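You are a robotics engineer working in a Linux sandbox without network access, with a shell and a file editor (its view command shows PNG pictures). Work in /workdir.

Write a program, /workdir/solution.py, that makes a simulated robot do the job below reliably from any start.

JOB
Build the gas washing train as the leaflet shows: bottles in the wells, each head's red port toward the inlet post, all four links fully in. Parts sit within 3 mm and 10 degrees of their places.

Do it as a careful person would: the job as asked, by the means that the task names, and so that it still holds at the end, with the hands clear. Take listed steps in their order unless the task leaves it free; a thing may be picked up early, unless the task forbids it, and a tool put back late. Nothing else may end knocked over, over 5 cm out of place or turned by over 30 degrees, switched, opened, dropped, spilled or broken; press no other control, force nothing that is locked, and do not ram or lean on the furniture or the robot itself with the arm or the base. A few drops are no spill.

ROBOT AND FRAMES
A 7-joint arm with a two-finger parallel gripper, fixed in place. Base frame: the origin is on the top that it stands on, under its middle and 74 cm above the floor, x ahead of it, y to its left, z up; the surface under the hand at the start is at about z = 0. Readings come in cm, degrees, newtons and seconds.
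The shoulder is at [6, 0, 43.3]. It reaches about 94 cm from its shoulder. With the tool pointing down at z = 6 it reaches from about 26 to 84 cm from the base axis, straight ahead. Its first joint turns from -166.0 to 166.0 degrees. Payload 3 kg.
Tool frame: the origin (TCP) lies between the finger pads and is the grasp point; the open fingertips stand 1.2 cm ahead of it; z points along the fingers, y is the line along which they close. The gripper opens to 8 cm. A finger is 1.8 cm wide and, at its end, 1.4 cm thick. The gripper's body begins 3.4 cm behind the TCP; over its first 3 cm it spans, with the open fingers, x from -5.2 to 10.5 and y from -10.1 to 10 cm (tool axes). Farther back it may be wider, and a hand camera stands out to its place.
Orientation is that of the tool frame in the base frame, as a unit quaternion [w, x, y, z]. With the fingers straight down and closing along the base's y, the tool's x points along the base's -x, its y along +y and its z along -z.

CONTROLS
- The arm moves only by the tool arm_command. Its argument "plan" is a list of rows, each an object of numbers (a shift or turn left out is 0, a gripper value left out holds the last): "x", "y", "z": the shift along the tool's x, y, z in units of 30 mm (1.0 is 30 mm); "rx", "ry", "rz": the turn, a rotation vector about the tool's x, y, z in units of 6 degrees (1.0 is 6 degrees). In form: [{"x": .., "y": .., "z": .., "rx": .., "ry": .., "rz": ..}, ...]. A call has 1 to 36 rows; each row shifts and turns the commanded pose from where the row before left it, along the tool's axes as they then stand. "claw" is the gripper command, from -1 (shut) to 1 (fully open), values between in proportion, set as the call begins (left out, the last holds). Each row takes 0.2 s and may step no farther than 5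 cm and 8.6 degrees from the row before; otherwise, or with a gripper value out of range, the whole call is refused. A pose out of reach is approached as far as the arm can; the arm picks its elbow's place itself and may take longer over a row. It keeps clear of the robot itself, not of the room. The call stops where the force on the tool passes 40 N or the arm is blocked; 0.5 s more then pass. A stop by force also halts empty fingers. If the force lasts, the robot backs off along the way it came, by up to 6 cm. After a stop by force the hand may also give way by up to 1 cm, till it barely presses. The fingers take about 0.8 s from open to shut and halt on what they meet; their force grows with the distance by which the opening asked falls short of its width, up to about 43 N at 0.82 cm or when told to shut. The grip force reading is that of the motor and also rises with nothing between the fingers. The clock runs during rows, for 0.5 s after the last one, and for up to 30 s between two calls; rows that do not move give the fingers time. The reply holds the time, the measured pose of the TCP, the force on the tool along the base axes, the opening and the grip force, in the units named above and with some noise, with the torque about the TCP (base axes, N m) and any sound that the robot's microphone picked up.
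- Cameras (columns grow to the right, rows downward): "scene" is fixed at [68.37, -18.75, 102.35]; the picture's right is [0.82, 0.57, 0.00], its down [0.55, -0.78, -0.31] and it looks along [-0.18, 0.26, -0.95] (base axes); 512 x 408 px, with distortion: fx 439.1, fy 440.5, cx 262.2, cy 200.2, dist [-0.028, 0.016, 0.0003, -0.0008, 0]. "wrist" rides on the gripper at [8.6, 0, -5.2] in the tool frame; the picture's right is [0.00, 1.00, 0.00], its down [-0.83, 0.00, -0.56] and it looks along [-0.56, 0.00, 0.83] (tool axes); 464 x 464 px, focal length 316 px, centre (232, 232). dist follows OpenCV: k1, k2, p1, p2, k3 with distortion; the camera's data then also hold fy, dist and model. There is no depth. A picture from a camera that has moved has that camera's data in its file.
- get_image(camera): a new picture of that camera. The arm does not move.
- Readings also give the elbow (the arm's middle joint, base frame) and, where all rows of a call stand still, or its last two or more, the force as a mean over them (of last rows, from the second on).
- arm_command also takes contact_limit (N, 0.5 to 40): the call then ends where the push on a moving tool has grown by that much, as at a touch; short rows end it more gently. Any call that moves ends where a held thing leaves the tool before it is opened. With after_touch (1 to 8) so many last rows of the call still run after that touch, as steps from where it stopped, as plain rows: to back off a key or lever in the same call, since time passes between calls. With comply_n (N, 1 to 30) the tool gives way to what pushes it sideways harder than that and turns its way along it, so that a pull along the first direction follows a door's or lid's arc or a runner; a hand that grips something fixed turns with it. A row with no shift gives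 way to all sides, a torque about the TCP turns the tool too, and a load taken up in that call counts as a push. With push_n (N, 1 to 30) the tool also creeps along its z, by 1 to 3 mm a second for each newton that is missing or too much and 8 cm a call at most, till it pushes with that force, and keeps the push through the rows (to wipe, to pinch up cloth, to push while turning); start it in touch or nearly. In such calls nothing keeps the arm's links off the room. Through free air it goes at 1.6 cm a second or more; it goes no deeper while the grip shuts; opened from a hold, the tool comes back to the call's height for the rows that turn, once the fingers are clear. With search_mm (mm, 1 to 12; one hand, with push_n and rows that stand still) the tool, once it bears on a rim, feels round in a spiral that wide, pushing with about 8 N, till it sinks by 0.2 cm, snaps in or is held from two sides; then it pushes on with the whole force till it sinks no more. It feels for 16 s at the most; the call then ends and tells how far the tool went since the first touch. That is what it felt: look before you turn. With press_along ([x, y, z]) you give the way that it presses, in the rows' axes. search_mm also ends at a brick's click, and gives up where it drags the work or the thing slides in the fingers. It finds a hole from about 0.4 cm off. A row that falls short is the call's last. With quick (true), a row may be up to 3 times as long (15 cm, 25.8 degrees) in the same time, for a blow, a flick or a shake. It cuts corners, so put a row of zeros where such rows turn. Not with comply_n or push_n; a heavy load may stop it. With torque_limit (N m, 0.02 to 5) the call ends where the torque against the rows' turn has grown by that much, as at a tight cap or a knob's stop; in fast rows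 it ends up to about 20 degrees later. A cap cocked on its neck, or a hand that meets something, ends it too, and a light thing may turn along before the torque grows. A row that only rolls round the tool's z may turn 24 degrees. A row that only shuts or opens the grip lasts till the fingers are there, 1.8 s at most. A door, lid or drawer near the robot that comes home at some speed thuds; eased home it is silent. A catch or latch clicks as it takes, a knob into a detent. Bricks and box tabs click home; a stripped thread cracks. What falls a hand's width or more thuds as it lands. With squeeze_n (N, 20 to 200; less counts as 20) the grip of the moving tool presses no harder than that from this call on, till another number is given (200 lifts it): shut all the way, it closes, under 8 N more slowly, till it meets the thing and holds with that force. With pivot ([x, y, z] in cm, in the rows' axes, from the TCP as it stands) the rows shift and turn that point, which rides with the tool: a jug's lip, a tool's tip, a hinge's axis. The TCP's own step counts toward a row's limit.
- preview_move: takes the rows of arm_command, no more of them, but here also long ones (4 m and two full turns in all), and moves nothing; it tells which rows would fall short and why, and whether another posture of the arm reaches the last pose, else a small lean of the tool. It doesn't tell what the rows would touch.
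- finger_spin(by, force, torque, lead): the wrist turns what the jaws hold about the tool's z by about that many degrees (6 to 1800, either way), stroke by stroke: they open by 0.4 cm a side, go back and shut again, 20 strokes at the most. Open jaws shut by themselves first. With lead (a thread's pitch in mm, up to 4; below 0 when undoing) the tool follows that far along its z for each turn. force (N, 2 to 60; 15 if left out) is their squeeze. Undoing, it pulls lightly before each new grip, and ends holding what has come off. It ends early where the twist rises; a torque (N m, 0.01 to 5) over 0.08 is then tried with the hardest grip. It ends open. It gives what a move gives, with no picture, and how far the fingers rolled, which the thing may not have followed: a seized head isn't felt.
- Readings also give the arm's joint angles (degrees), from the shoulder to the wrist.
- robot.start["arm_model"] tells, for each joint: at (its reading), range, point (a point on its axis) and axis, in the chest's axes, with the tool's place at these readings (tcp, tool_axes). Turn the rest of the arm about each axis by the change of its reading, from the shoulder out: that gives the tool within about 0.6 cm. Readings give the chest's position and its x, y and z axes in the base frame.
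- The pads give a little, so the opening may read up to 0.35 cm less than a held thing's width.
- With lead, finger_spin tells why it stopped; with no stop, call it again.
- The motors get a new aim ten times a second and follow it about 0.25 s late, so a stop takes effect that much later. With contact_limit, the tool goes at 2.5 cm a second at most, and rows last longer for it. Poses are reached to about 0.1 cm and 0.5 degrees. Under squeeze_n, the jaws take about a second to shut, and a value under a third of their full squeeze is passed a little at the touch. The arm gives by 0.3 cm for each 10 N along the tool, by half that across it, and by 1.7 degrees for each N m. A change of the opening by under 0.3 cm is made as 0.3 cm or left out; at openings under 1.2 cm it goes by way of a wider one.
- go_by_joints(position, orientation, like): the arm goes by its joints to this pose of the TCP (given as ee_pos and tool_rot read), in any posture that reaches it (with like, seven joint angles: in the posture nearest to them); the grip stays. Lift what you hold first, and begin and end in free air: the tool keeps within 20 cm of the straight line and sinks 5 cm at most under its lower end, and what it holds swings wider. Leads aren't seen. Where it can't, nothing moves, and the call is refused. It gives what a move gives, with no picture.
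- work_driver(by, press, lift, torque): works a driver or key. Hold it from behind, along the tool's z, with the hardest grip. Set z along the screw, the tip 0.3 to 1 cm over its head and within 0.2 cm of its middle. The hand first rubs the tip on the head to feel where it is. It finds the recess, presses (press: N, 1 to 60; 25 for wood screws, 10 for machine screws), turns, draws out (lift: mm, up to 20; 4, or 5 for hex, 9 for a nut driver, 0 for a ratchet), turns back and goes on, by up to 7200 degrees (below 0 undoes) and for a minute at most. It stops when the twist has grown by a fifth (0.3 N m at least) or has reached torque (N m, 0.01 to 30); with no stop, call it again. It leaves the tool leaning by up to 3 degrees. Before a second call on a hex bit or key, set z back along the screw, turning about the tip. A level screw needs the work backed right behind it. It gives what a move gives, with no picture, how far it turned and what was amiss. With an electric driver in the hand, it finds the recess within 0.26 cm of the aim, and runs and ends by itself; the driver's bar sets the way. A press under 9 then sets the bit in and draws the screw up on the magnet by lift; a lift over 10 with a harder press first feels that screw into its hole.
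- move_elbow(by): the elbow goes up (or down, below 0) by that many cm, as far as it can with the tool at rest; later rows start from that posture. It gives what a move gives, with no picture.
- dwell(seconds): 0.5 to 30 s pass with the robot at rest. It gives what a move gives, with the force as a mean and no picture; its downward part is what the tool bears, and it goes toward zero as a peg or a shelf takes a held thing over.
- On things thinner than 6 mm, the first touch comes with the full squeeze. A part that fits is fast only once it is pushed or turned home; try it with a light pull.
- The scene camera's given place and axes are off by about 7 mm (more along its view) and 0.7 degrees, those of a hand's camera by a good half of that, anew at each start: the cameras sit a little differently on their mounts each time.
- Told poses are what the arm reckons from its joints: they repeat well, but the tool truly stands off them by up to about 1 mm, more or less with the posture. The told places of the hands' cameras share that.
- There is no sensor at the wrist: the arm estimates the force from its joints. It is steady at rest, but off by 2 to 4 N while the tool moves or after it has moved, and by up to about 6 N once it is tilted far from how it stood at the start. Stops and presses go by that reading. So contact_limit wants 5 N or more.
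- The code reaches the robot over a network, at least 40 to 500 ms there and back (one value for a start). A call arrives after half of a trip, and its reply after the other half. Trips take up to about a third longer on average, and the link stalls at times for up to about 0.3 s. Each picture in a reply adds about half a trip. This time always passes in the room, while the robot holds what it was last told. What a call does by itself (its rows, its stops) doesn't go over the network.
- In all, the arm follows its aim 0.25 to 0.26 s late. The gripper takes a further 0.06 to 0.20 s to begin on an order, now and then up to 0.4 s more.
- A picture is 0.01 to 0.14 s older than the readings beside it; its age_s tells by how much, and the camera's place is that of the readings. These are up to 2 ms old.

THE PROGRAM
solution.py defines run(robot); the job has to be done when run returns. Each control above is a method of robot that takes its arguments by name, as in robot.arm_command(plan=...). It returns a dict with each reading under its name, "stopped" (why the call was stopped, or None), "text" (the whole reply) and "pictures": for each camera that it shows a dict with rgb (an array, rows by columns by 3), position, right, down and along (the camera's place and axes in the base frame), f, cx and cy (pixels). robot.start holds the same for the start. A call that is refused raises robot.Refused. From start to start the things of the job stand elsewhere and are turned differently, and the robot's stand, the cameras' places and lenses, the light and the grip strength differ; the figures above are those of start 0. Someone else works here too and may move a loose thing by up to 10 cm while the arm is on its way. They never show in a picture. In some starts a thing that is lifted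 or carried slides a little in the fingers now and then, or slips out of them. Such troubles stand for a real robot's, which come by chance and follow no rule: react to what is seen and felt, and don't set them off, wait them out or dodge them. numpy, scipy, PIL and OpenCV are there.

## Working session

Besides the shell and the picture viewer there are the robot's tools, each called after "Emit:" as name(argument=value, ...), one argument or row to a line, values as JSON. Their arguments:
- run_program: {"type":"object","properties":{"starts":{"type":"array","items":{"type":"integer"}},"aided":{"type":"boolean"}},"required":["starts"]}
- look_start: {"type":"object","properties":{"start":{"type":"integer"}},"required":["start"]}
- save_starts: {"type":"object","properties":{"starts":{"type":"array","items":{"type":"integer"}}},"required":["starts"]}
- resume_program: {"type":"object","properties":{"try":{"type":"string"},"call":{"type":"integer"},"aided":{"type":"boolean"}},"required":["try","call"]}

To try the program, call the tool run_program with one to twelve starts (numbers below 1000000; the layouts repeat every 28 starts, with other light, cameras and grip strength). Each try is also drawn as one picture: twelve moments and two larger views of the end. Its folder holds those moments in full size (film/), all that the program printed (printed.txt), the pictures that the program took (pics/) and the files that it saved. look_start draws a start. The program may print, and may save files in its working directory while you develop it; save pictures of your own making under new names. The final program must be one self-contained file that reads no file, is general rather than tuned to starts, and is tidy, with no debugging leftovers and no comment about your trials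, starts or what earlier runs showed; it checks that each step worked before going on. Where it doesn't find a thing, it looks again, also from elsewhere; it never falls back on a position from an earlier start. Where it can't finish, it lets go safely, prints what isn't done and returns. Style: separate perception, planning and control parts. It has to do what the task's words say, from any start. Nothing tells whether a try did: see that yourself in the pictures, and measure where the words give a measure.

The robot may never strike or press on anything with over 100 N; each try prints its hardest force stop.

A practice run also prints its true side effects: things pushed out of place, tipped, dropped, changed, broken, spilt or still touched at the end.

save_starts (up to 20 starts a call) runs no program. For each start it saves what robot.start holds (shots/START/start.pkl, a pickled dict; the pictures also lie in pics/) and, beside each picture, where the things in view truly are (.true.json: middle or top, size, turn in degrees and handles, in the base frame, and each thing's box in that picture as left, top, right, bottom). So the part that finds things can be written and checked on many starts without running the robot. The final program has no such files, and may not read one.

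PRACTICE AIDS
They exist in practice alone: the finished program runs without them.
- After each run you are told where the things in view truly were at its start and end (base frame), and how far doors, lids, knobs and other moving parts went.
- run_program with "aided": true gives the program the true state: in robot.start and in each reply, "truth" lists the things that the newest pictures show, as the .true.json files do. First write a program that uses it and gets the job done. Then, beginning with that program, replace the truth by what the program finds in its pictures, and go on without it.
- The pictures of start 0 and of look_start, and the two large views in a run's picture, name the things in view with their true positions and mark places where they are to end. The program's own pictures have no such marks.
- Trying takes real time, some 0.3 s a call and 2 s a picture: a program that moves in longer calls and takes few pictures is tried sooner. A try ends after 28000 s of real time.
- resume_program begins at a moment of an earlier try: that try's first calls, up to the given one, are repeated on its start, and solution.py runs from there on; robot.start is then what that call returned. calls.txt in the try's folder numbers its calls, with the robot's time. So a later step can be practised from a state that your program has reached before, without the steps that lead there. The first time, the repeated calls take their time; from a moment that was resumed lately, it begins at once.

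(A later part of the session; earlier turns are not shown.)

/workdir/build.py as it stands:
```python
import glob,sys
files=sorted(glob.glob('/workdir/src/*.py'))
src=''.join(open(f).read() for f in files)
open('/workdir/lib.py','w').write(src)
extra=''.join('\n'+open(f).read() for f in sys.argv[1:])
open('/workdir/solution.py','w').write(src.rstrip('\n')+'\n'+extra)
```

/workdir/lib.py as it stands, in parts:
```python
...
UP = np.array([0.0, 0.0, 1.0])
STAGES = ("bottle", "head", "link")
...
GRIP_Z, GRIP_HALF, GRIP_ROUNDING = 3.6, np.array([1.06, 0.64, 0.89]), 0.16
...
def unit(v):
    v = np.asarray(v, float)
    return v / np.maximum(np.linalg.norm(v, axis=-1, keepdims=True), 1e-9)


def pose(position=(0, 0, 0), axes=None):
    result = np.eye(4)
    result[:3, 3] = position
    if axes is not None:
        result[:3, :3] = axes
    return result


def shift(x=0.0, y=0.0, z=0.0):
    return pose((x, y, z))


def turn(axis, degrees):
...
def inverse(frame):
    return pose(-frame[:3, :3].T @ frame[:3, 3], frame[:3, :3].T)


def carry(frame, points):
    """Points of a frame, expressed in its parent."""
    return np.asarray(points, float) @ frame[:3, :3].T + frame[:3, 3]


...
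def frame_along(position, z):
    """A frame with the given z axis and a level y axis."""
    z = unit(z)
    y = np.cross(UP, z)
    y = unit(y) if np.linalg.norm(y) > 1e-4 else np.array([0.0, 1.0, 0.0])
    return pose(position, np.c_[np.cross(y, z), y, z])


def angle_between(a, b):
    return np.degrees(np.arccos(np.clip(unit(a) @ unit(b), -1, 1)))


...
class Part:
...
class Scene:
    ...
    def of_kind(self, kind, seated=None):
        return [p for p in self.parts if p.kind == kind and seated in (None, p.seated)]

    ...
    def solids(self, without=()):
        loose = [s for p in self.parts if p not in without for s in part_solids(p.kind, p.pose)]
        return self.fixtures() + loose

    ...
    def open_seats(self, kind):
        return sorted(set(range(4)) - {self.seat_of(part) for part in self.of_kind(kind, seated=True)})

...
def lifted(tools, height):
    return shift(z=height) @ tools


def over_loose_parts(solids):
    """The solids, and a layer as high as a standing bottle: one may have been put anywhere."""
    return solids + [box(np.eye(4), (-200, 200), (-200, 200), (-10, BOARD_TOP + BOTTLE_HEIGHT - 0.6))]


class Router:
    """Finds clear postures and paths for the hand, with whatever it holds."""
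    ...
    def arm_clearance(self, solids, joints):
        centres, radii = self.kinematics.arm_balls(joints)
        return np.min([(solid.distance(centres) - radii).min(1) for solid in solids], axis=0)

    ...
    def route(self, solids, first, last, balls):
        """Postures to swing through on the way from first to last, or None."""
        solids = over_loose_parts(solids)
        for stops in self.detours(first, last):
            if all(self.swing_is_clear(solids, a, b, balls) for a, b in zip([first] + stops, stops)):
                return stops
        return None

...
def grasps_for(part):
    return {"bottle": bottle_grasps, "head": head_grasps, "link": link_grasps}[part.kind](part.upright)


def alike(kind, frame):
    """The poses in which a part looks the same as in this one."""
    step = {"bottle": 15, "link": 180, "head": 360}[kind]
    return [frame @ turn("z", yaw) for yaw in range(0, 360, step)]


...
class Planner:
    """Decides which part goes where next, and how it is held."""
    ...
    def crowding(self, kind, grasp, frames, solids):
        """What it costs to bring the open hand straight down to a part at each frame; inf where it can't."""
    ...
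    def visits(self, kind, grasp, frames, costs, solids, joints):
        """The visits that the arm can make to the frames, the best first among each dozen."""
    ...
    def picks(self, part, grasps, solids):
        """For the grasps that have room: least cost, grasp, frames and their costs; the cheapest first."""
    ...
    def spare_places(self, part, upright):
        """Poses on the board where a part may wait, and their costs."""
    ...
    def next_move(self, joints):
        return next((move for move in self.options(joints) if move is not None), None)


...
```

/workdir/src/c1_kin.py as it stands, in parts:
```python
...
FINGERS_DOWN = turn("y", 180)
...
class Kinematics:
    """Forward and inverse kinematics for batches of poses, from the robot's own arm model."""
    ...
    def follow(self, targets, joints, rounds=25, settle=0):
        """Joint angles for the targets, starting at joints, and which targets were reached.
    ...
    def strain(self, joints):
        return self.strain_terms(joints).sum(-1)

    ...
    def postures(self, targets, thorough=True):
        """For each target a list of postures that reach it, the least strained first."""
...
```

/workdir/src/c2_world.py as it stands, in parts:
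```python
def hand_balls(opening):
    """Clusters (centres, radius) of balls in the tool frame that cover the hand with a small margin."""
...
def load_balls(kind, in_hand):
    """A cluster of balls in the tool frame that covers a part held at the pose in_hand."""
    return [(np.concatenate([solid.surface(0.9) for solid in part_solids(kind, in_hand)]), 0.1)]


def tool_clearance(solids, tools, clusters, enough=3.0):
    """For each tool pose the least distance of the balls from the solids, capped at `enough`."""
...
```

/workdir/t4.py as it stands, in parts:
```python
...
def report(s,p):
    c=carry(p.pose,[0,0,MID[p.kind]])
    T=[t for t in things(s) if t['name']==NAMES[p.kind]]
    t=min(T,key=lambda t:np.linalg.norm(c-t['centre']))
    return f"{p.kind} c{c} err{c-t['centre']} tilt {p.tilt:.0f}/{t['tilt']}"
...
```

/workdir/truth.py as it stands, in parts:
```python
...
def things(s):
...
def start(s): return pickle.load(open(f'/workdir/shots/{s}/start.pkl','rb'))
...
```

View /workdir/start0/pics/000_scene.png

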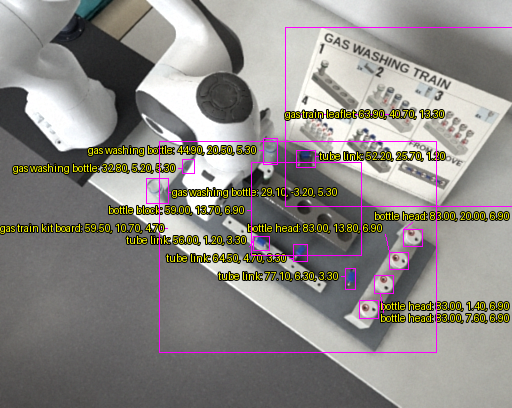

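```bash
cd /workdir && cat summ.py t4.py; python3 summ.py 2>&1 | cut -c1-230 | head -70; ls runs
```

```text
import json,pickle,numpy as np,sys
for s in range(30):
    d=pickle.load(open(f'shots/{s}/start.pkl','rb'))
    T={}
    for c in('scene','wrist'):
        for t in json.load(open(f'shots/{s}/pics/000_{c}.true.json'))['things']:
            T[(t['name'],tuple(t['centre']))]=t
    print('==',s,d['ee_pos'],d['pictures']['scene']['position'])
    for n in sorted(set(k[0] for k in T)):
        print('  ',n[-12:],' | '.join(f"{t['centre']} y{t['yaw']:.0f}"+(f" TILT{t['tilt']}" if t['tilt'] else '') for k,t in T.items() if k[0]==n).replace(' ','',0))
from truth import *
import time,sys
NAMES={'link':'tube link','bottle':'gas washing bottle','head':'bottle head'}
MID={'link':2.25,'bottle':4.3,'head':-4.5}
def report(s,p):
    c=carry(p.pose,[0,0,MID[p.kind]])
    T=[t for t in things(s) if t['name']==NAMES[p.kind]]
    t=min(T,key=lambda t:np.linalg.norm(c-t['centre']))
    return f"{p.kind} c{c} err{c-t['centre']} tilt {p.tilt:.0f}/{t['tilt']}"
if __name__=='__main__':
  for s in map(int,sys.argv[1:]):
    k,V=survey(s); sc=Scene(); sc.kit=k; t0=time.time()
    sc.leaflet=find_leaflet(V,k)
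    t=[t for t in things(s) if 'leaflet' in t['name']]
    if t and sc.leaflet is not None:
        t=t[0]; F=shift(t['centre'][0],t['centre'][1])@turn('z',t['yaw'])@shift(y=-19.3/2); d=inverse(F)@sc.leaflet
        print(s,'leaflet',d[:3,3],round(heading(d[:3,0]),1),round(time.time()-t0,1))
    else: print(s,'leaflet',sc.leaflet is not None)
    parts,un=find_blue_parts(V,sc)
    for q in parts: print('  ',report(s,q),np.array(q.dbg))
    print(len(parts),'unexpl',len(un),round(time.time()-t0,1)); pickle.dump((sc.leaflet,parts),open(f'runs/008_start{s}/parts.pkl','wb'))
== 0 [48.38, 3.34, 27.98] [ 68.37 -18.75 102.35]
   bottle block [59.0, 13.7, 6.9] y0
   bottle head [83.0, 1.4, 6.9] y25 | [83.0, 7.6, 6.9] y-40 | [83.0, 13.8, 6.9] y15 | [83.0, 20.0, 6.9] y-20
   in kit board [59.5, 10.7, 4.7] y0
   rain leaflet [63.9, 40.7, 13.3] y10
   shing bottle [44.9, 20.5, 5.3] y-136 | [29.1, -3.2, 5.3] y91 | [32.8, 5.2, 5.3] y0
   tube link [77.1, 6.3, 3.3] y107 | [56.0, 1.2, 3.3] y0 | [64.5, 4.7, 3.3] y85 | [52.2, 25.7, 1.2] y-145 TILT101
== 1 [33.22, 40.6, 31.92] [ 43.15 -25.68 100.53]
   bottle block [54.0, 13.7, 6.9] y0
   bottle head [78.0, 1.4, 6.9] y25 | [78.0, 7.6, 6.9] y-40 | [78.0, 13.8, 6.9] y15 | [78.0, 20.0, 6.9] y-20
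   rain leaflet [53.8, 42.9, 13.3] y-3
   shing bottle [50.0, -1.9, 5.3] y98 | [18.1, 20.0, 1.6] y-89 TILT90 | [53.7, 29.3, 2.3] y-3 TILT80 | [27.8, 5.2, 5.3] y0
   tube link [32.6, 20.9, 3.3] y13 | [54.6, 5.1, 3.3] y-148 | [46.1, 5.9, 3.3] y126 | [87.3, 14.5, 0.9] y-11 TILT90
== 2 [46.1, -15.01, 32.46] [108.9  -31.19  86.1 ]
   bottle block [54.0, 8.7, 6.9] y0
   bottle head [78.0, -3.6, 6.9] y25 | [78.0, 2.6, 6.9] y-40 | [78.0, 8.8, 6.9] y15 | [78.0, 15.0, 6.9] y-20
   in kit board [54.5, 5.7, 4.7] y0
   shing bottle [35.1, -3.6, 5.3] y-139 | [26.2, -8.2, 5.3] y99 | [28.2, 17.8, 5.3] y-156 | [27.8, 0.2, 5.3] y0
   tube link [50.1, -6.5, 3.3] y-180 | [61.2, 1.4, 3.3] y-172 | [52.1, 0.5, 3.3] y-146 | [85.2, -4.7, 1.7] y-9 TILT90
== 3 [45.23, -24.41, 28.84] [ 41.97 -69.24 102.4 ]
   bottle block [51.4, -32.0, 6.9] y-45
   bottle head [59.7, -57.7, 6.9] y-20 | [64.1, -53.3, 6.9] y-85 | [68.4, -48.9, 6.9] y-30 | [72.8, -44.5, 6.9] y-65
   in kit board [49.6, -34.5, 4.7] y-45
   rain leaflet [75.2, -14.7, 13.3] y-62
   shing bottle [40.6, -8.9, 5.3] y-144 | [32.8, -17.3, 5.3] y-140 | [21.4, -23.4, 5.3] y23 | [26.9, -19.5, 5.3] y-45
   tube link [33.5, -27.3, 3.3] y-135 | [40.4, -38.7, 3.3] y-45 | [52.7, -44.5, 3.3] y6 | [59.5, -27.3, 3.3] y58
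== 4 [23.78, 33.5, 35.3] [ 49.26 -13.48 107.91]
   bottle head [83.0, -3.6, 6.9] y25 | [83.0, 2.6, 6.9] y-40 | [83.0, 8.8, 6.9] y15 | [83.0, 15.0, 6.9] y-20
   shing bottle [35.2, 12.5, 5.3] y106 | [40.7, 19.6, 5.3] y-70 | [41.0, 12.9, 5.3] y107 | [32.8, 0.2, 5.3] y0
   tube link [43.3, -5.5, 3.3] y-135 | [59.4, 1.4, 3.3] y-154 | [66.9, -0.4, 3.3] y-126 | [67.8, 19.2, 3.3] y-157
== 5 [42.26, -13.65, 29.23] [ 58.61 -12.55 105.93]
   bottle block [59.0, 13.7, 6.9] y0
   bottle head [83.0, 1.4, 6.9] y25 | [83.0, 7.6, 6.9] y-40 | [83.0, 13.8, 6.9] y15 | [83.0, 20.0, 6.9] y-20
   in kit board [59.5, 10.7, 4.7] y0
   shing bottle [44.6, 21.5, 5.3] y147 | [23.3, -5.9, 1.6] y91 TILT90 | [39.4, 9.6, 5.3] y64 | [32.8, 5.2, 5.3] y0
   tube link [58.0, -3.6, 3.3] y-172 | [58.1, 4.4, 3.3] y-118 | [50.3, 5.8, 3.3] y9 | [63.9, 23.6, 1.7] y43 TILT90
== 6 [34.47, 39.46, 32.95] [ 39.75 -17.27 101.17]
   bottle head [83.0, -3.6, 6.9] y25 | [83.0, 2.6, 6.9] y-40 | [83.0, 8.8, 6.9] y15 | [83.0, 15.0, 6.9] y-20
   rain leaflet [71.0, 34.1, 13.3] y-3
   shing bottle [45.1, 25.7, 1.6] y-178 TILT90 | [32.9, 15.5, 5.3] y-154 | [60.6, 17.1, 5.3] y94 | [32.8, 0.2, 5.3] y0
   tube link [39.8, 1.0, 3.3] y152 | [52.2, -0.5, 3.3] y3 | [61.5, 1.9, 3.3] y-152 | [45.0, 1.3, 3.3] y-114
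== 7 [44.42, -20.76, 36.88] [ 23.16 -62.25  97.66]
   bottle block [51.4, -32.0, 6.9] y-45
   bottle head [59.7, -57.7, 6.9] y-20 | [64.1, -53.3, 6.9] y-85 | [68.4, -48.9, 6.9] y-30 | [72.8, -44.5, 6.9] y-65
   in kit board [49.6, -34.5, 4.7] y-45
   rain leaflet [70.0, -11.1, 13.3] y-48
   shing bottle [40.9, -6.9, 5.3] y149 | [26.2, -28.1, 5.3] y159 | [15.5, -17.0, 1.6] y44 TILT90 | [26.9, -19.5, 5.3] y-45
   tube link [35.2, -9.9, 3.3] y-70 | [43.1, -36.2, 3.3] y-87 | [49.5, -47.8, 3.3] y-152 | [30.1, -37.6, 1.1] y144 TILT101
== 8 [21.52, 34.39, 33.27] [43.19  9.54 98.51]
   bottle block [39.1, 44.3, 6.9] y45
   bottle head [64.8, 52.6, 6.9] y70 | [60.4, 57.0, 6.9] y5 | [56.0, 61.4, 6.9] y60 | [51.6, 65.8, 6.9] y25
   in kit board [41.6, 42.6, 4.7] y45
   rain leaflet [14.9, 62.0, 13.3] y55
   shing bottle [24.2, 26.2, 5.3] y145 | [31.9, 13.5, 5.3] y52 | [37.3, 53.0, 5.3] y83 | [26.6, 19.8, 5.3] y45
   tube link [19.5, 33.3, 3.3] y-72 | [48.5, 43.7, 3.3] y151 | [46.8, 37.3, 3.3] y39 | [60.0, 39.8, 0.9] y-180 TILT90
== 9 [31.74, 43.74, 27.09] [105.78  46.64  69.67]
   bottle block [32.0, 51.4, 6.9] y45
   bottle head [57.7, 59.7, 6.9] y70 | [53.3, 64.1, 6.9] y5 | [48.9, 68.4, 6.9] y60 | [44.5, 72.8, 6.9] y25
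   in kit board [34.5, 49.6, 4.7] y45
   rain leaflet [8.3, 67.8, 13.3] y37
   shing bottle [20.3, 49.3, 5.3] y-16 | [11.9, 38.5, 5.3] y-76 | [45.7, 41.6, 5.3] y113 | [19.5, 26.9, 5.3] y45
   tube link [41.0, 34.5, 1.2] y162 TILT92 | [35.1, 43.4, 3.3] y139 | [46.1, 47.9, 3.3] y-60 | [27.2, 23.3, 1.7] y142 TILT90
== 10 [47.08, -5.38, 35.95] [ 51.93 -30.56  99.98]
   bottle block [54.0, 8.7, 6.9] y0
   bottle head [78.0, -3.6, 6.9] y25 | [78.0, 2.6, 6.9] y-40 | [78.0, 8.8, 6.9] y15 | [78.0, 15.0, 6.9] y-20
   in kit board [54.5, 5.7, 4.7] y0
   shing bottle [28.6, -6.2, 5.3] y-70 | [36.2, -3.9, 5.3] y56 | [27.8, 0.2, 5.3] y0
   tube link [51.4, 17.9, 3.3] y114 | [54.9, 2.8, 3.3] y-164 | [61.3, 3.0, 3.3] y-14 | [60.0, -7.5, 1.7] y-133 TILT90
== 11 [45.3, 11.89, 27.1] [76.03 36.84 96.7 ]
   bottle block [39.1, 44.3, 6.9] y45
002_start1
004_start0
005_start0
006_start0
007_start1
007_start11
007_start17
007_start7
008_start1
008_start11
008_start13
008_start17
008_start20
008_start23
008_start24
008_start6
008_start7
008_start9
009_start1
010_start22
```

```bash
cd /workdir && python3 build.py && cat > t6.py <<'E'
from truth import *
import sys,time
def desc(sc,p):
    q=inverse(sc.kit)@p
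    return f"({q[0,3]:.1f},{q[1,3]:.1f},{q[2,3]:.1f})"
def lean(T): return angle_between(T[:3,2],-UP)
def sim(s,sc,verbose=True):
    K=Kinematics(start(s)); R=Router(K); P=Planner(R,sc); q=np.array(start(s)['joint angles'],float)
    n=0; t00=time.time()
    while any(sc.open_seats(k) for k in STAGES):
        t0=time.time(); m=P.next_move(q)
        if m is None: print(s,'STUCK',[(p.kind,desc(sc,p.pose),round(p.tilt)) for p in sc.parts if not p.seated]); return False
        g=m.grasp; sol=sc.solids(without=[m.part]); hb=hand_balls(g.opening)
        r1=R.route(sc.solids(),q,m.pick.joints,hb); r2=R.route(sol,m.pick.joints,m.place.joints,hb+load_balls(m.part.kind,inverse(g.hold)))
        if verbose or r1 is None or r2 is None:
            print(s,m.part.kind,desc(sc,m.part.pose),'tilt%.0f'%m.part.tilt,'->','SEAT' if m.seats else 'park'+desc(sc,m.place.frame),'w%.1f'%g.width,
              'lean %.0f/%.0f'%(lean(m.pick.frame@g.hold),lean(m.place.frame@g.hold)),'cost %.1f %.1f %.1f'%(g.cost,m.pick.cost,m.place.cost),'rise',m.pick.rise,m.place.rise,'routes',r1 and len(r1),r2 and len(r2),'%.1fs'%(time.time()-t0),flush=True)
        p=m.part; p.pose=m.place.frame; p.moves+=1; p.seated=m.seats; q=m.place.joints; n+=1
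        if p.kind=='bottle' and not p.upright: p.pose=frame_along(p.pose[:3,3],p.pose[:3,2])
    print(s,'done',n,'moves %.0fs'%(time.time()-t00)); return True
if __name__=='__main__':
    for s in map(int,sys.argv[1:]): sim(s,pickle.load(open(f'scenes/{s}.pkl','rb')))
E
export OMP_NUM_THREADS=1 OPENBLAS_NUM_THREADS=1; (timeout 500 python3 t6.py 1 > o1.txt 2>&1 &  timeout 500 python3 t6.py 7 > o2.txt 2>&1; wait); cat o1.txt o2.txt
```

```text
1 link (0.1,-8.6,1.0) tilt0 -> park(12.0,9.5,1.0) w1.3 lean 0/0 cost 0.0 0.7 0.5 rise 10.0 10.0 routes 1 1 1.1s
1 bottle (-26.8,-8.5,1.0) tilt0 -> SEAT w3.2 lean 0/0 cost 0.0 2.3 0.5 rise 10.0 9.0 routes 1 2 5.5s
1 bottle (-4.5,-15.6,1.0) tilt0 -> SEAT w3.2 lean 0/0 cost 0.0 0.1 0.1 rise 10.0 9.0 routes 1 1 3.3s
1 link (-8.4,-7.8,1.0) tilt0 -> park(-18.0,-7.5,1.0) w1.3 lean 30/30 cost 2.0 1.9 1.0 rise 10.0 10.0 routes 1 1 1.5s
1 STUCK [('head', '(23.5,-12.3,11.4)', 0), ('head', '(23.5,-6.1,11.4)', 0), ('head', '(23.5,0.1,11.4)', 0), ('head', '(23.5,6.3,11.4)', 0), ('link', '(12.0,9.5,1.0)', 0), ('link', '(-18.0,-7.5,1.0)', 0), ('link', '(32.4,-1.4,1.0)', 93), ('link', '(-22.0,7.2,1.0)', 0), ('bottle', '(-0.8,11.4,1.7)', 81), ('bottle', '(-32.5,6.4,2.5)', 102)]
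7 bottle (-26.8,-8.5,1.0) tilt0 -> SEAT w3.2 lean 15/15 cost 1.0 0.8 0.2 rise 10.0 9.0 routes 1 3 2.6s
7 bottle (-25.8,10.4,1.0) tilt0 -> SEAT w3.2 lean 0/0 cost 0.0 0.5 0.1 rise 10.0 9.0 routes 1 2 1.5s
7 bottle (-21.1,-15.0,1.0) tilt0 -> SEAT w3.2 lean 0/0 cost 0.0 0.6 0.2 rise 10.0 9.0 routes 1 2 1.5s
7 STUCK [('head', '(23.5,-12.3,11.4)', 0), ('head', '(23.5,-6.1,11.4)', 0), ('head', '(23.5,0.1,11.4)', 0), ('head', '(23.5,6.3,11.4)', 0), ('link', '(9.3,-12.4,1.0)', 0), ('link', '(-12.1,-16.8,1.1)', 96), ('link', '(-3.5,-8.8,1.0)', 0), ('link', '(-27.6,4.2,1.0)', 0), ('bottle', '(-47.5,-14.5,3.8)', 105)]
```

```bash
cd /workdir && cat > t7.py <<'E'
from truth import *
from t4 import report
import sys
for s in (1,6,7,9,11,13,17,20,23,24):
    sc=pickle.load(open(f'scenes/{s}.pkl','rb'))
    for p in sc.parts:
        if not p.upright:
            print(s,report(s,p),carry(inverse(sc.kit),p.mark),(inverse(sc.kit)@p.pose)[:3,2])
            if p.kind=='bottle':
                T=[t for t in things(s) if t['name']=='gas washing bottle']
                t=min(T,key=lambda t:np.linalg.norm(p.mark-t['centre'])); a=unit((p.mark-t['centre'])*[1,1,0])
                if t['tilt']>85: p.pose=frame_along(np.array(t['centre'])-4.3*a,a)
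    pickle.dump(sc,open(f'scenes/{s}.pkl','wb'))
E
python3 t7.py
```

```text
1 link c[87.34 14.42  0.9 ] err[ 0.04 -0.08  0.  ] tilt 93/90 [33.12  2.16  0.83] [ 0.2   0.98 -0.05]
1 bottle c[53.71 29.29  2.39] err[ 0.01 -0.01  0.09] tilt 81/80 [-0.81 18.94  2.9 ] [-0.01  0.99  0.16]
1 bottle c[17.78 20.06  1.61] err[-0.32  0.06  0.01] tilt 102/90 [-39.96   6.38   0.89] [-0.98 -0.   -0.22]
6 bottle c[45.13 25.71  1.67] err[0.03 0.01 0.07] tilt 92/90 [-14.55  20.39   1.54] [-0.05  1.   -0.04]
7 link c[ 30.06 -37.6    0.93] err[-0.04 -0.   -0.17] tilt 96/101 [-11.44 -20.34   0.75] [ 0.17 -0.98 -0.11]
7 bottle c[ 10.7  -12.12   2.68] err[-4.8   4.88  1.08] tilt 105/90 [-40.18 -14.73   1.77] [ 0.96 -0.03 -0.27]
9 link c[41.17 34.36  1.  ] err[ 0.17 -0.14 -0.2 ] tilt 84/92 [ -7.32 -19.03   1.05] [-0.91 -0.4   0.1 ]
9 link c[27.26 23.17  1.63] err[ 0.06 -0.13 -0.07] tilt 83/90 [-25.18 -16.68   1.7 ] [-0.99 -0.09  0.12]
11 link c[50.04 30.23  1.86] err[-0.06  0.03  0.16] tilt 92/90 [ -2.82 -16.36   1.7 ] [-0.09  1.   -0.04]
11 bottle c[28.57 55.62  3.13] err[-0.03  0.02  0.13] tilt 69/69 [-0.09 18.53  4.19] [-0.05  0.93  0.36]
11 bottle c[21.53 48.94  2.53] err[-0.07  0.04  0.13] tilt 77/78 [-9.75 18.92  3.16] [-0.03  0.97  0.22]
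13 link c[84.44 14.55  1.64] err[ 0.04 -0.05 -0.06] tilt 73/90 [28.93  4.99  2.03] [-0.73 -0.62  0.29]
17 link c[43.05 -2.41  1.62] err[-0.05 -0.01 -0.08] tilt 89/90 [-17.46 -15.25   1.64] [-0.76  0.65  0.02]
17 link c[88.69 -9.32  0.69] err[ 0.09 -0.12 -0.01] tilt 92/90 [ 27.87 -23.2    0.65] [-0.99 -0.14 -0.03]
17 bottle c[24.04 18.6   1.88] err[ 0.04 -0.    0.28] tilt 94/90 [-38.76   5.04   1.65] [-1.    0.05 -0.07]
20 link c[72.97 -2.63  1.78] err[-0.03 -0.03  0.08] tilt 89/90 [ 12.43 -15.47   1.7 ] [-0.76  0.65  0.01]
20 link c[43.46 -4.89  1.09] err[-0.04 -0.09 -0.01] tilt 102/102 [-16.22 -19.88   0.72] [-0.12 -0.97 -0.21]
23 link c[79.44 21.45  1.31] err[0.14 0.05 0.01] tilt 76/74 [20.69 11.74  1.62] [ 0.59 -0.77  0.24]
23 bottle c[23.04 17.49  1.58] err[-0.06 -0.01 -0.02] tilt 95/90 [-39.82   8.94   1.31] [-1.    0.03 -0.08]
24 link c[67.34 27.    0.86] err[ 0.14 -0.   -0.04] tilt 87/90 [12.42 14.72  0.94] [-0.27  0.96  0.06]
24 bottle c[49.18 29.66  1.74] err[0.38 0.06 0.14] tilt 92/89 [-6.21 19.26  1.64] [-0.25  0.97 -0.03]
```

```bash
cd /workdir && export OMP_NUM_THREADS=1 OPENBLAS_NUM_THREADS=1; (timeout 560 python3 t6.py 1 9 > o1.txt 2>&1 &  timeout 560 python3 t6.py 7 11 > o2.txt 2>&1; wait); cut -c1-200 o1.txt o2.txt
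```

```text
1 link (0.1,-8.6,1.0) tilt0 -> park(12.0,9.5,1.0) w1.3 lean 0/0 cost 0.0 0.7 0.5 rise 10.0 10.0 routes 1 1 1.2s
1 bottle (-26.8,-8.5,1.0) tilt0 -> SEAT w3.2 lean 0/0 cost 0.0 2.3 0.5 rise 10.0 9.0 routes 1 2 6.2s
1 bottle (-4.5,-15.6,1.0) tilt0 -> SEAT w3.2 lean 0/0 cost 0.0 0.1 0.1 rise 10.0 9.0 routes 1 1 3.8s
1 link (-8.4,-7.8,1.0) tilt0 -> park(-21.5,-11.0,1.0) w1.3 lean 30/30 cost 2.0 2.1 0.7 rise 10.0 10.0 routes 1 1 1.6s
1 STUCK [('head', '(23.5,-12.3,11.4)', 0), ('head', '(23.5,-6.1,11.4)', 0), ('head', '(23.5,0.1,11.4)', 0), ('head', '(23.5,6.3,11.4)', 0), ('link', '(12.0,9.5,1.0)', 0), ('link', '(-21.5,-11.0,1.0)',
9 bottle (-24.0,5.2,0.9) tilt0 -> SEAT w3.2 lean 0/0 cost 0.0 0.2 0.1 rise 10.0 9.0 routes 1 2 1.0s
9 bottle (-10.3,7.0,0.9) tilt0 -> SEAT w3.2 lean 0/0 cost 0.0 0.4 0.1 rise 10.0 9.0 routes 1 2 1.0s
9 bottle (-26.8,-8.5,0.9) tilt0 -> SEAT w3.2 lean 15/15 cost 1.0 0.6 0.3 rise 10.0 9.0 routes 1 3 1.8s
9 bottle (2.2,-16.7,0.9) tilt0 -> SEAT w3.2 lean 0/0 cost 0.0 0.1 0.1 rise 10.0 9.0 routes 1 1 0.9s
9 head (23.5,0.1,11.4) tilt0 -> SEAT w3.4 lean 12/12 cost 1.0 2.2 0.6 rise 9.0 9.0 routes 1 1 2.2s
9 head (23.5,-6.1,11.4) tilt0 -> SEAT w3.4 lean 0/0 cost 0.0 2.5 0.7 rise 9.0 9.0 routes 1 2 1.6s
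9 head (23.5,6.3,11.4) tilt0 -> SEAT w3.4 lean 12/12 cost 1.0 2.1 0.7 rise 9.0 9.0 routes 1 2 2.2s
9 head (23.5,-12.3,11.4) tilt0 -> SEAT w3.4 lean 0/0 cost 0.0 2.1 0.8 rise 9.0 9.0 routes 1 2 1.7s
9 link (-4.0,-7.9,0.9) tilt0 -> SEAT w1.3 lean 0/0 cost 0.0 0.6 0.3 rise 10.0 6.0 routes 1 2 0.1s
9 link (7.0,-12.4,0.9) tilt0 -> SEAT w1.3 lean 0/0 cost 0.0 0.3 0.3 rise 10.0 6.0 routes 1 2 0.1s
9 STUCK [('link', '(-4.1,-17.6,0.7)', 84), ('link', '(-21.6,-16.4,1.3)', 83)]
7 bottle (-26.8,-8.5,1.0) tilt0 -> SEAT w3.2 lean 15/15 cost 1.0 0.8 0.2 rise 10.0 9.0 routes 1 3 2.8s
7 bottle (-25.8,10.4,1.0) tilt0 -> SEAT w3.2 lean 0/0 cost 0.0 0.5 0.1 rise 10.0 9.0 routes 1 2 1.6s
7 bottle (-21.1,-15.0,1.0) tilt0 -> SEAT w3.2 lean 0/0 cost 0.0 0.6 0.2 rise 10.0 9.0 routes 1 2 1.6s
7 STUCK [('head', '(23.5,-12.3,11.4)', 0), ('head', '(23.5,-6.1,11.4)', 0), ('head', '(23.5,0.1,11.4)', 0), ('head', '(23.5,6.3,11.4)', 0), ('link', '(9.3,-12.4,1.0)', 0), ('link', '(-12.1,-16.8,1.1)'
11 bottle (-10.2,-6.7,0.9) tilt0 -> SEAT w3.2 lean 0/0 cost 0.0 0.1 0.1 rise 10.0 9.0 routes 1 3 3.6s
11 bottle (-26.8,-8.5,0.9) tilt0 -> SEAT w3.2 lean 15/15 cost 1.0 0.6 0.2 rise 10.0 9.0 routes 1 3 4.7s
11 STUCK [('head', '(23.5,-12.3,11.4)', 0), ('head', '(23.5,-6.1,11.4)', 0), ('head', '(23.5,0.1,11.4)', 0), ('head', '(23.5,6.3,11.4)', 0), ('link', '(-2.5,-19.9,1.8)', 92), ('link', '(9.4,-7.0,0.9)'
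```

```bash
cd /workdir && cat > t8.py <<'E'
from t6 import *
s=int(sys.argv[1]); sc=pickle.load(open(f'scenes/{s}.pkl','rb'))
K=Kinematics(start(s)); R=Router(K); P=Planner(R,sc); q=np.array(start(s)['joint angles'],float)
for p in sc.parts:
    if not p.upright:
        if p.kind=='link' and abs(p.tilt-90)<8:
            m=p.mark; z=unit(p.pose[:3,2]*[1,1,0]); y=UP*np.sign(p.pose[2,1]); p.pose=pose(m,np.c_[np.cross(y,z),y,z])@shift(z=-GRIP_Z)
        print(p.kind,desc(sc,p.pose),p.mark,p.tilt); sol=sc.solids(without=[p])
        fr=np.array(alike(p.kind,p.pose))
        for g in grasps_for(p):
            T=fr@g.hold; c=P.crowding(p.kind,g,fr,sol); i=np.argmin(T[:,2,2]+abs(T[:,2,1]))
            fl=tool_clearance([x for x in sol if x.floor],T[i],hand_balls(g.opening),3); ot=tool_clearance([x for x in sol if not x.floor],T[i],hand_balls(g.opening),3)
            v=next(P.visits(p.kind,g,fr,c,sol,q),None)
            print('  w%.1f'%g.width,g.hold[:3,3],g.hold[:3,2],'camz%.1f'%T[i,2,0],'lean%.0f'%lean(T[i]),fl,ot,'%.1f'%c.min(),v and round(v.cost,1))
E
python3 t8.py 9 | awk 'NR<200' | cut -c1-120 | head -60
```

```text
link (-4.0,-17.6,1.0) [40.69 33.1   1.14] 90.0
  w4.4 [ 0.   -0.95  2.4 ] [ 0.    0.62 -0.79] camz-0.8 lean52 [-2.94] [0.39] inf None
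  w4.4 [ 0.   -0.95  2.4 ] [ 0.    0.62 -0.79] camz0.8 lean52 [-0.5] [0.39] inf None
  w4.4 [ 0.  -1.1  2.4] [ 0.    0.62 -0.79] camz-0.8 lean52 [-2.79] [0.49] inf None
  w4.4 [ 0.  -1.1  2.4] [ 0.    0.62 -0.79] camz0.8 lean52 [-0.35] [0.49] inf None
  w4.4 [ 0.   -1.25  2.4 ] [ 0.    0.62 -0.79] camz-0.8 lean52 [-2.64] [0.51] inf None
  w4.4 [ 0.   -1.25  2.4 ] [ 0.    0.62 -0.79] camz0.8 lean52 [-0.2] [0.51] inf None
  w4.4 [ 0.   -0.97  2.4 ] [ 0.    0.67 -0.74] camz-0.7 lean48 [-2.22] [0.5] inf None
  w4.4 [ 0.   -0.97  2.4 ] [ 0.    0.67 -0.74] camz0.7 lean48 [-0.5] [0.5] inf None
  w4.4 [ 0.   -1.12  2.4 ] [ 0.    0.67 -0.74] camz-0.7 lean48 [-2.07] [0.5] inf None
  w4.4 [ 0.   -1.12  2.4 ] [ 0.    0.67 -0.74] camz0.7 lean48 [-0.35] [0.5] inf None
  w4.4 [ 0.   -1.27  2.4 ] [ 0.    0.67 -0.74] camz-0.7 lean48 [-1.92] [0.5] inf None
  w4.4 [ 0.   -1.27  2.4 ] [ 0.    0.67 -0.74] camz0.7 lean48 [-0.2] [0.5] inf None
  w4.4 [ 0.   -0.99  2.4 ] [ 0.    0.72 -0.69] camz-0.7 lean44 [-1.49] [0.5] inf None
  w4.4 [ 0.   -0.99  2.4 ] [ 0.    0.72 -0.69] camz0.7 lean44 [-0.5] [0.5] inf None
  w4.4 [ 0.   -1.14  2.4 ] [ 0.    0.72 -0.69] camz-0.7 lean44 [-1.34] [0.5] inf None
  w4.4 [ 0.   -1.14  2.4 ] [ 0.    0.72 -0.69] camz0.7 lean44 [-0.35] [0.5] inf None
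  w4.4 [ 0.   -1.29  2.4 ] [ 0.    0.72 -0.69] camz-0.7 lean44 [-1.19] [0.5] inf None
  w4.4 [ 0.   -1.29  2.4 ] [ 0.    0.72 -0.69] camz0.7 lean44 [-0.2] [0.5] inf None
  w4.4 [ 0.  -1.   2.4] [ 0.    0.77 -0.64] camz-0.6 lean40 [-0.75] [0.51] inf None
  w4.4 [ 0.  -1.   2.4] [ 0.    0.77 -0.64] camz0.6 lean40 [-0.5] [0.51] inf None
  w4.4 [ 0.   -1.15  2.4 ] [ 0.    0.77 -0.64] camz-0.6 lean40 [-0.6] [0.51] inf None
  w4.4 [ 0.   -1.15  2.4 ] [ 0.    0.77 -0.64] camz0.6 lean40 [-0.35] [0.51] inf None
  w4.4 [ 0.  -1.3  2.4] [ 0.    0.77 -0.64] camz-0.6 lean40 [-0.45] [0.51] inf None
  w4.4 [ 0.  -1.3  2.4] [ 0.    0.77 -0.64] camz0.6 lean40 [-0.2] [0.51] inf None
  w4.4 [ 0.   -0.99  2.4 ] [ 0.    0.85 -0.53] camz-0.5 lean32 [-0.5] [0.54] inf None
  w4.4 [ 0.   -0.99  2.4 ] [ 0.    0.85 -0.53] camz0.5 lean32 [-0.5] [0.54] inf None
  w4.4 [ 0.   -1.14  2.4 ] [ 0.    0.85 -0.53] camz-0.5 lean32 [-0.35] [0.54] inf None
  w4.4 [ 0.   -1.14  2.4 ] [ 0.    0.85 -0.53] camz0.5 lean32 [-0.35] [0.54] inf None
  w4.4 [ 0.   -1.29  2.4 ] [ 0.    0.85 -0.53] camz-0.5 lean32 [-0.2] [0.54] inf None
  w4.4 [ 0.   -1.29  2.4 ] [ 0.    0.85 -0.53] camz0.5 lean32 [-0.2] [0.54] inf None
  w4.4 [ 0.   -0.98  2.4 ] [ 0.    0.88 -0.47] camz-0.5 lean28 [-0.5] [0.55] inf None
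  w4.4 [ 0.   -0.98  2.4 ] [ 0.    0.88 -0.47] camz0.5 lean28 [-0.5] [0.55] inf None
  w4.4 [ 0.   -1.13  2.4 ] [ 0.    0.88 -0.47] camz-0.5 lean28 [-0.35] [0.55] inf None
  w4.4 [ 0.   -1.13  2.4 ] [ 0.    0.88 -0.47] camz0.5 lean28 [-0.35] [0.55] inf None
  w4.4 [ 0.   -1.28  2.4 ] [ 0.    0.88 -0.47] camz-0.5 lean28 [-0.2] [0.55] inf None
  w4.4 [ 0.   -1.28  2.4 ] [ 0.    0.88 -0.47] camz0.5 lean28 [-0.2] [0.55] inf None
  w4.4 [ 0.   -0.96  2.4 ] [ 0.    0.91 -0.41] camz-0.4 lean24 [-0.5] [0.57] inf None
  w4.4 [ 0.   -0.96  2.4 ] [ 0.    0.91 -0.41] camz0.4 lean24 [-0.5] [0.57] inf None
  w4.4 [ 0.   -1.11  2.4 ] [ 0.    0.91 -0.41] camz-0.4 lean24 [-0.35] [0.57] inf None
  w4.4 [ 0.   -1.11  2.4 ] [ 0.    0.91 -0.41] camz0.4 lean24 [-0.35] [0.57] inf None
  w4.4 [ 0.   -1.26  2.4 ] [ 0.    0.91 -0.41] camz-0.4 lean24 [-0.2] [0.57] inf None
  w4.4 [ 0.   -1.26  2.4 ] [ 0.    0.91 -0.41] camz0.4 lean24 [-0.2] [0.57] inf None
  w4.4 [ 0.   -0.86  2.4 ] [ 0.    0.98 -0.21] camz-0.2 lean12 [-0.5] [0.64] inf None
  w4.4 [ 0.   -0.86  2.4 ] [ 0.    0.98 -0.21] camz0.2 lean12 [-0.5] [-1.15] inf None
  w4.4 [ 0.   -1.01  2.4 ] [ 0.    0.98 -0.21] camz-0.2 lean12 [-0.35] [0.64] inf None
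  w4.4 [ 0.   -1.01  2.4 ] [ 0.    0.98 -0.21] camz0.2 lean12 [-0.35] [-1.] inf None
  w4.4 [ 0.   -1.16  2.4 ] [ 0.    0.98 -0.21] camz-0.2 lean12 [-0.2] [0.64] inf None
  w4.4 [ 0.   -1.16  2.4 ] [ 0.    0.98 -0.21] camz0.2 lean12 [-0.2] [-0.85] inf None
  w4.4 [ 0.  -0.7  2.4] [ 0.  1. -0.] camz-0.0 lean0 [-0.5] [0.38] inf None
  w4.4 [ 0.  -0.7  2.4] [0. 1. 0.] camz-0.0 lean0 [-0.5] [-1.39] inf None
  w4.4 [ 0.   -0.85  2.4 ] [ 0.  1. -0.] camz-0.0 lean0 [-0.35] [0.53] inf None
  w4.4 [ 0.   -0.85  2.4 ] [0. 1. 0.] camz-0.0 lean0 [-0.35] [-1.39] inf None
  w4.4 [ 0.  -1.   2.4] [ 0.  1. -0.] camz-0.0 lean0 [-0.2] [0.67] inf None
  w4.4 [ 0.  -1.   2.4] [0. 1. 0.] camz-0.0 lean0 [-0.2] [-1.39] inf None
  w4.4 [ 0.   -0.89  2.4 ] [0.   0.97 0.26] camz0.3 lean15 [-0.5] [-0.49] inf None
  w4.4 [ 0.   -0.89  2.4 ] [0.   0.97 0.26] camz-0.3 lean15 [-0.5] [-1.21] inf None
  w4.4 [ 0.   -1.04  2.4 ] [0.   0.97 0.26] camz0.3 lean15 [-0.35] [-0.49] inf None
  w4.4 [ 0.   -1.04  2.4 ] [0.   0.97 0.26] camz-0.3 lean15 [-0.35] [-1.21] inf None
  w4.4 [ 0.   -1.19  2.4 ] [0.   0.97 0.26] camz0.3 lean15 [-0.2] [-0.49] inf None
```

```bash
cd /workdir && python3 t8.py 9 | awk '/^link/{n++} n==2' | cut -c1-120 | awk 'NR==1 || NR%3==0'; python3 t8.py 7 | awk '/^bottle/{n++} n==1' | cut -c1-120 | grep -v "inf None"
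```

```text
link (-21.6,-16.4,1.7) [26.4  22.14  1.79] 90.0
  w4.4 [ 0.   -0.95  2.4 ] [ 0.    0.62 -0.79] camz0.8 lean52 [-0.1] [-1.2] inf None
  w4.4 [ 0.   -1.25  2.4 ] [ 0.    0.62 -0.79] camz-0.8 lean52 [-1.99] [-1.2] inf None
  w4.4 [ 0.   -0.97  2.4 ] [ 0.    0.67 -0.74] camz0.7 lean48 [0.15] [-0.98] inf None
  w4.4 [ 0.   -1.27  2.4 ] [ 0.    0.67 -0.74] camz-0.7 lean48 [-1.27] [-0.98] inf None
  w4.4 [ 0.   -0.99  2.4 ] [ 0.    0.72 -0.69] camz0.7 lean44 [0.15] [-0.73] inf None
  w4.4 [ 0.   -1.29  2.4 ] [ 0.    0.72 -0.69] camz-0.7 lean44 [-0.54] [-0.73] inf None
  w4.4 [ 0.  -1.   2.4] [ 0.    0.77 -0.64] camz0.6 lean40 [0.15] [-0.42] inf None
  w4.4 [ 0.  -1.3  2.4] [ 0.    0.77 -0.64] camz-0.6 lean40 [0.2] [-0.42] inf None
  w4.4 [ 0.   -0.99  2.4 ] [ 0.    0.85 -0.53] camz0.5 lean32 [0.15] [-2.47] inf None
  w4.4 [ 0.   -1.29  2.4 ] [ 0.    0.85 -0.53] camz-0.5 lean32 [0.45] [-2.47] inf None
  w4.4 [ 0.   -0.98  2.4 ] [ 0.    0.88 -0.47] camz0.5 lean28 [0.15] [-2.37] inf None
  w4.4 [ 0.   -1.28  2.4 ] [ 0.    0.88 -0.47] camz-0.5 lean28 [0.45] [-2.37] inf None
  w4.4 [ 0.   -0.96  2.4 ] [ 0.    0.91 -0.41] camz0.4 lean24 [0.15] [-2.41] inf None
  w4.4 [ 0.   -1.26  2.4 ] [ 0.    0.91 -0.41] camz-0.4 lean24 [0.45] [-2.41] inf None
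  w4.4 [ 0.   -0.86  2.4 ] [ 0.    0.98 -0.21] camz0.2 lean12 [0.15] [-2.5] inf None
  w4.4 [ 0.   -1.16  2.4 ] [ 0.    0.98 -0.21] camz-0.2 lean12 [0.45] [-2.5] inf None
  w4.4 [ 0.  -0.7  2.4] [0. 1. 0.] camz-0.0 lean0 [0.15] [-1.75] inf None
  w4.4 [ 0.  -1.   2.4] [ 0.  1. -0.] camz-0.0 lean0 [0.45] [-1.75] inf None
  w4.4 [ 0.   -0.89  2.4 ] [0.   0.97 0.26] camz-0.3 lean15 [0.15] [-0.64] inf None
  w4.4 [ 0.   -1.19  2.4 ] [0.   0.97 0.26] camz0.3 lean15 [0.45] [-0.64] inf None
  w4.4 [ 0.   -0.99  2.4 ] [0.   0.87 0.5 ] camz-0.5 lean30 [0.15] [0.41] 1.5 2.3
  w4.4 [ 0.   -1.29  2.4 ] [0.   0.87 0.5 ] camz0.5 lean30 [0.45] [0.48] 1.2 1.4
  w1.8 [ 0.   -0.75  3.6 ] [-0.  1. -0.] camz0.0 lean0 [0.2] [-1.27] inf None
  w1.8 [ 0.   -0.99  3.6 ] [ 0.34  0.94 -0.  ] camz-0.3 lean20 [0.2] [2.99] 0.1 1.2
  w1.8 [ 0.   -1.29  3.6 ] [ 0.34  0.94 -0.  ] camz0.3 lean20 [0.5] [1.05] 0.1 0.8
  w1.8 [ 0.   -1.29  3.6 ] [-0.34  0.94 -0.  ] camz0.3 lean20 [0.5] [-1.06] inf None
  w1.8 [ 0.   -1.05  3.6 ] [ 0.57  0.82 -0.  ] camz0.6 lean35 [0.2] [2.85] 0.3 0.8
  w1.8 [ 0.   -1.05  3.6 ] [-0.57  0.82 -0.  ] camz0.6 lean35 [0.2] [-0.55] inf None
  w1.8 [ 0.   -1.35  3.6 ] [-0.57  0.82 -0.  ] camz-0.6 lean35 [0.09] [-0.55] inf None
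bottle (-32.2,-14.7,1.6) [ 13.13 -14.67   1.6 ] 90.0
  w3.2 [0.26 0.   5.55] [-0.87  0.    0.5 ] camz0.5 lean30 [0.32] [0.33] 1.7 None
```

```bash
cd /workdir && cat > t9.py <<'E'
from t6 import *
s=int(sys.argv[1]); sc=pickle.load(open(f'scenes/{s}.pkl','rb'))
K=Kinematics(start(s)); R=Router(K); P=Planner(R,sc)
print(K.low,K.high)
for p in sc.of_kind('bottle'):
    if not p.upright:
        sol=sc.solids(without=[p]+[b for b in sc.of_kind('bottle') if b.upright]); print(p.pose[:3,3],p.pose[:3,2])
        for z in (1.5,2.9,4.3):
          for ln in (90,105,120,135,150):
            for flip in (0,180):
                fr=np.array(alike(p.kind,p.pose)); T=fr@shift(z=z)@turn('y',ln)@shift(z=.3)@turn('z',flip)@FINGERS_DOWN
                T=T[np.argmin(T[:,2,2]+abs(T[:,2,1]))]; c=tool_clearance(sol,T,hand_balls(4.3))[0]; c2=tool_clearance([x for x in sol if not x.floor],T,hand_balls(4.3))[0]
                if c<0: continue
                Q=K.postures(T[None])[0]
                print(z,ln,flip,'%.1f %.1f'%(c,c2),[(q.round().astype(int).tolist(),round(float(K.strain(q)),1),round(float(R.arm_clearance(sol,q)[0]),1)) for q in Q[:1]])
E
python3 t9.py 7
```

```text
[-164.  -99. -164.   26. -164.  -33. -209.] [164.  99. 164. 174. 164. 179. 119.]
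[ 18.57 -20.01   1.6 ] [-0.71  0.7   0.  ]
1.5 90 180 0.5 0.5 [([-19, 43, -17, 152, 138, 17, 53], 0.6, 8.9)]
1.5 105 180 0.4 1.9 [([-58, 41, -13, 154, -79, -2, -126], 0.2, 6.3)]
1.5 120 0 0.3 0.4 [([-67, 38, 4, 154, -35, 20, 17], 0.1, 8.8)]
2.9 105 180 0.4 0.5 [([-61, 41, -12, 153, -94, -1, -112], 0.3, 7.0)]
2.9 120 0 0.3 0.3 [([-68, 38, 3, 156, -40, 19, 21], 0.1, 7.8)]
4.3 120 0 0.3 0.3 [([-70, 38, 2, 157, -45, 18, 24], 0.2, 6.5)]
```

```bash
cd /workdir && sed -i "s|if m is None: print(s,'STUCK'|if m is None: pickle.dump((sc,q),open(f'scenes/stuck{s}.pkl','wb')); print(s,'STUCK'|" t6.py && python3 t6.py 7 >/dev/null; cat > t8.py <<'E'
from t6 import *
s=int(sys.argv[1]); sc,q=pickle.load(open(f'scenes/stuck{s}.pkl','rb'))
K=Kinematics(start(s)); R=Router(K); P=Planner(R,sc)
for p in sc.of_kind(sys.argv[2],seated=False):
    if not p.upright:
        sol=sc.solids(without=[p]); print(p.kind,desc(sc,p.pose))
        for b,g,fr,c in P.picks(p,grasps_for(p),sol):
            v=next(P.visits(p.kind,g,fr,c,sol,q),None); print('  pick',g.hold[:3,3],g.hold[:3,2],g.advances,'%.1f'%b,v and round(v.cost,1))
        goals,costs=P.spare_places(p,False); print(len(goals))
        for i in np.argsort(costs)[:6]:
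            w=Part(p.kind,frame_along(goals[i][:3,3],goals[i][:3,2]) if p.kind=='bottle' else goals[i]); print('  goal',desc(sc,w.pose),(inverse(sc.kit)@w.pose)[:3,2])
            for b,g,fr,c in P.picks(w,[g for g in grasps_for(w) if g.advances],sol)[:4]:
                v=next(P.visits(p.kind,g,fr,c,sol,q),None); print('     ',g.hold[:3,3],g.hold[:3,2],'%.1f'%b,v and round(v.cost,1))
E
python3 t8.py 7 bottle
```

```text
bottle (-32.2,-14.7,1.6)
  pick [0.29 0.   1.42] [-0.97  0.    0.26] False 0.6 None
  pick [0.29 0.   2.82] [-0.97  0.    0.26] False 1.3 None
  pick [0.3 0.  1.5] [-1.  0.  0.] False 1.5 None
  pick [0.26 0.   4.15] [-0.87  0.    0.5 ] False 1.7 2.6
  pick [0.26 0.   1.35] [-0.87  0.    0.5 ] False 1.9 2.0
  pick [0.26 0.   2.75] [-0.87  0.    0.5 ] False 2.0 2.5
  pick [0.26 0.   5.55] [-0.87  0.    0.5 ] False 2.0 None
110
  goal (-28.7,-13.1,2.6) [0.87 0.5  0.  ]
      [0.27 0.   6.73] [-0.9   0.   -0.44] 0.6 0.3
      [0.25 0.   6.76] [-0.85  0.   -0.53] 0.7 0.4
      [0.27 0.   7.53] [-0.9   0.   -0.44] 0.8 0.3
      [0.25 0.   7.56] [-0.85  0.   -0.53] 1.4 0.9
  goal (-28.5,-15.3,2.6) [-0.  1.  0.]
      [0.27 0.   6.73] [-0.9   0.   -0.44] 0.6 1.0
      [0.25 0.   6.76] [-0.85  0.   -0.53] 0.7 1.0
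      [0.27 0.   7.53] [-0.9   0.   -0.44] 0.8 1.0
      [0.23 0.   6.79] [-0.77  0.   -0.64] 0.8 1.0
  goal (-29.3,-11.0,2.6) [ 1. -0.  0.]
      [0.27 0.   6.73] [-0.9   0.   -0.44] 0.6 0.3
      [0.27 0.   7.53] [-0.9   0.   -0.44] 1.2 0.7
      [0.27 0.   6.73] [-0.9   0.   -0.44] 1.7 1.8
      [0.25 0.   6.76] [-0.85  0.   -0.53] 1.8 1.5
  goal (-28.7,-8.8,2.6) [ 0.87 -0.5   0.  ]
      [0.27 0.   6.73] [-0.9   0.   -0.44] 0.6 0.7
      [0.27 0.   6.73] [-0.9   0.   -0.44] 0.6 0.3
      [0.25 0.   6.76] [-0.85  0.   -0.53] 0.7 0.4
      [0.27 0.   7.53] [-0.9   0.   -0.44] 0.8 0.7
  goal (-27.1,-14.7,2.6) [0.5  0.87 0.  ]
      [0.27 0.   6.73] [-0.9   0.   -0.44] 0.6 1.2
      [0.27 0.   6.73] [-0.9   0.   -0.44] 0.6 0.4
      [0.25 0.   6.76] [-0.85  0.   -0.53] 0.7 0.5
      [0.25 0.   6.76] [-0.85  0.   -0.53] 0.7 1.1
  goal (-29.3,-7.5,2.6) [ 1. -0.  0.]
      [0.27 0.   6.73] [-0.9   0.   -0.44] 1.8 1.9
      [0.27 0.   6.73] [-0.9   0.   -0.44] 1.8 1.5
```

```bash
cd /workdir && cat > t9.py <<'E'
from t6 import *
s=int(sys.argv[1]); sc,q=pickle.load(open(f'scenes/stuck{s}.pkl','rb'))
K=Kinematics(start(s)); R=Router(K); P=Planner(R,sc)
for p in sc.of_kind(sys.argv[2],seated=False):
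    if not p.upright:
        sol=sc.solids(without=[p]); print(p.kind,desc(sc,p.pose))
        for b,g,fr,c in P.picks(p,grasps_for(p),sol)[:3]:
            T=fr[c.argmin()]@g.hold; Q=K.postures(T[None])[0]; balls = hand_balls(g.opening) + load_balls(p.kind, inverse(g.hold))
            print(T[:3,3],T[:3,2],T[:3,0],tool_clearance(over_loose_parts(sol),np.array([lifted(T,h) for h in range(6,19)]),balls))
            for qq in Q:
                out=[]
                for h in (3,6,9,12):
                    qq,r=K.follow(lifted(T,h)[None],qq.reshape(1,7)); out.append((qq[0].round().astype(int).tolist(),r[0]))
                print('   ',out)
E
python3 t9.py 7 bottle
```

```text
bottle (-32.2,-14.7,1.6)
[ 17.55 -19.02   1.89] [-0.18  0.18 -0.97] [ 0.69 -0.68 -0.26] [-0.74 -0.74 -0.74 -0.47  0.07  0.68  1.67  2.67  3.    3.    3.    3.    3.  ]
    [([-67, 32, -6, 160, -70, 4, -136], np.True_), ([-75, 23, 2, 165, -61, 9, -147], np.True_), ([-83, 14, 13, 170, -47, 13, -158], np.True_), ([-93, 3, 30, 171, -22, 17, -177], np.False_)]
    [([-28, 34, -8, 159, 75, 7, 113], np.True_), ([-7, 29, -27, 164, 73, 17, 116], np.False_), ([24, 33, -54, 167, 75, 31, 116], np.False_), ([46, 46, -72, 169, 77, 49, 116], np.False_)]
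    [([-50, 31, -8, 167, -11, -4, -182], np.True_), ([-50, 22, -8, 171, -11, 2, -183], np.True_), ([-50, 13, -9, 171, -12, 9, -182], np.False_), ([-51, 3, -9, 171, -12, 17, -183], np.False_)]
[ 16.55 -18.03   1.89] [-0.18  0.18 -0.97] [ 0.69 -0.68 -0.26] [-0.74 -0.74 -0.74 -0.47  0.07  0.68  1.67  2.67  3.    3.    3.    3.    3.  ]
    [([-62, 33, -11, 161, -76, 1, -131], np.True_), ([-71, 24, -3, 167, -65, 7, -144], np.True_), ([-81, 14, 9, 171, -51, 12, -157], np.False_), ([-89, 1, 27, 171, -18, 16, -180], np.False_)]
    [([-41, 34, 2, 161, 75, 0, 111], np.True_), ([-17, 27, -18, 165, 73, 11, 116], np.False_), ([19, 28, -49, 169, 74, 26, 116], np.False_), ([47, 43, -72, 171, 77, 46, 116], np.False_)]
    [([-50, 32, -9, 169, -11, -6, -182], np.True_), ([-49, 23, -10, 171, -12, 0, -182], np.False_), ([-50, 12, -11, 171, -15, 7, -181], np.False_), ([-50, 1, -11, 171, -15, 16, -182], np.False_)]
[ 17.5  -18.96   1.9 ] [ 0.  0. -1.] [ 0.71 -0.7  -0.  ] [-0.74 -0.74 -0.74 -0.47  0.07  0.68  1.67  2.67  3.    3.    3.    3.    3.  ]
    [([-20, 36, -17, 155, 134, 14, 55], np.True_), ([-23, 28, -15, 158, 130, 9, 58], np.True_), ([-28, 20, -10, 162, 122, 4, 65], np.True_), ([-39, 10, 3, 170, 99, -1, 89], np.True_)]
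    [([-97, 36, 17, 155, -134, 14, -84], np.True_), ([-95, 28, 15, 158, -130, 9, -87], np.True_), ([-90, 20, 10, 162, -122, 4, -94], np.True_), ([-79, 10, -3, 170, -100, -1, -118], np.True_)]
```

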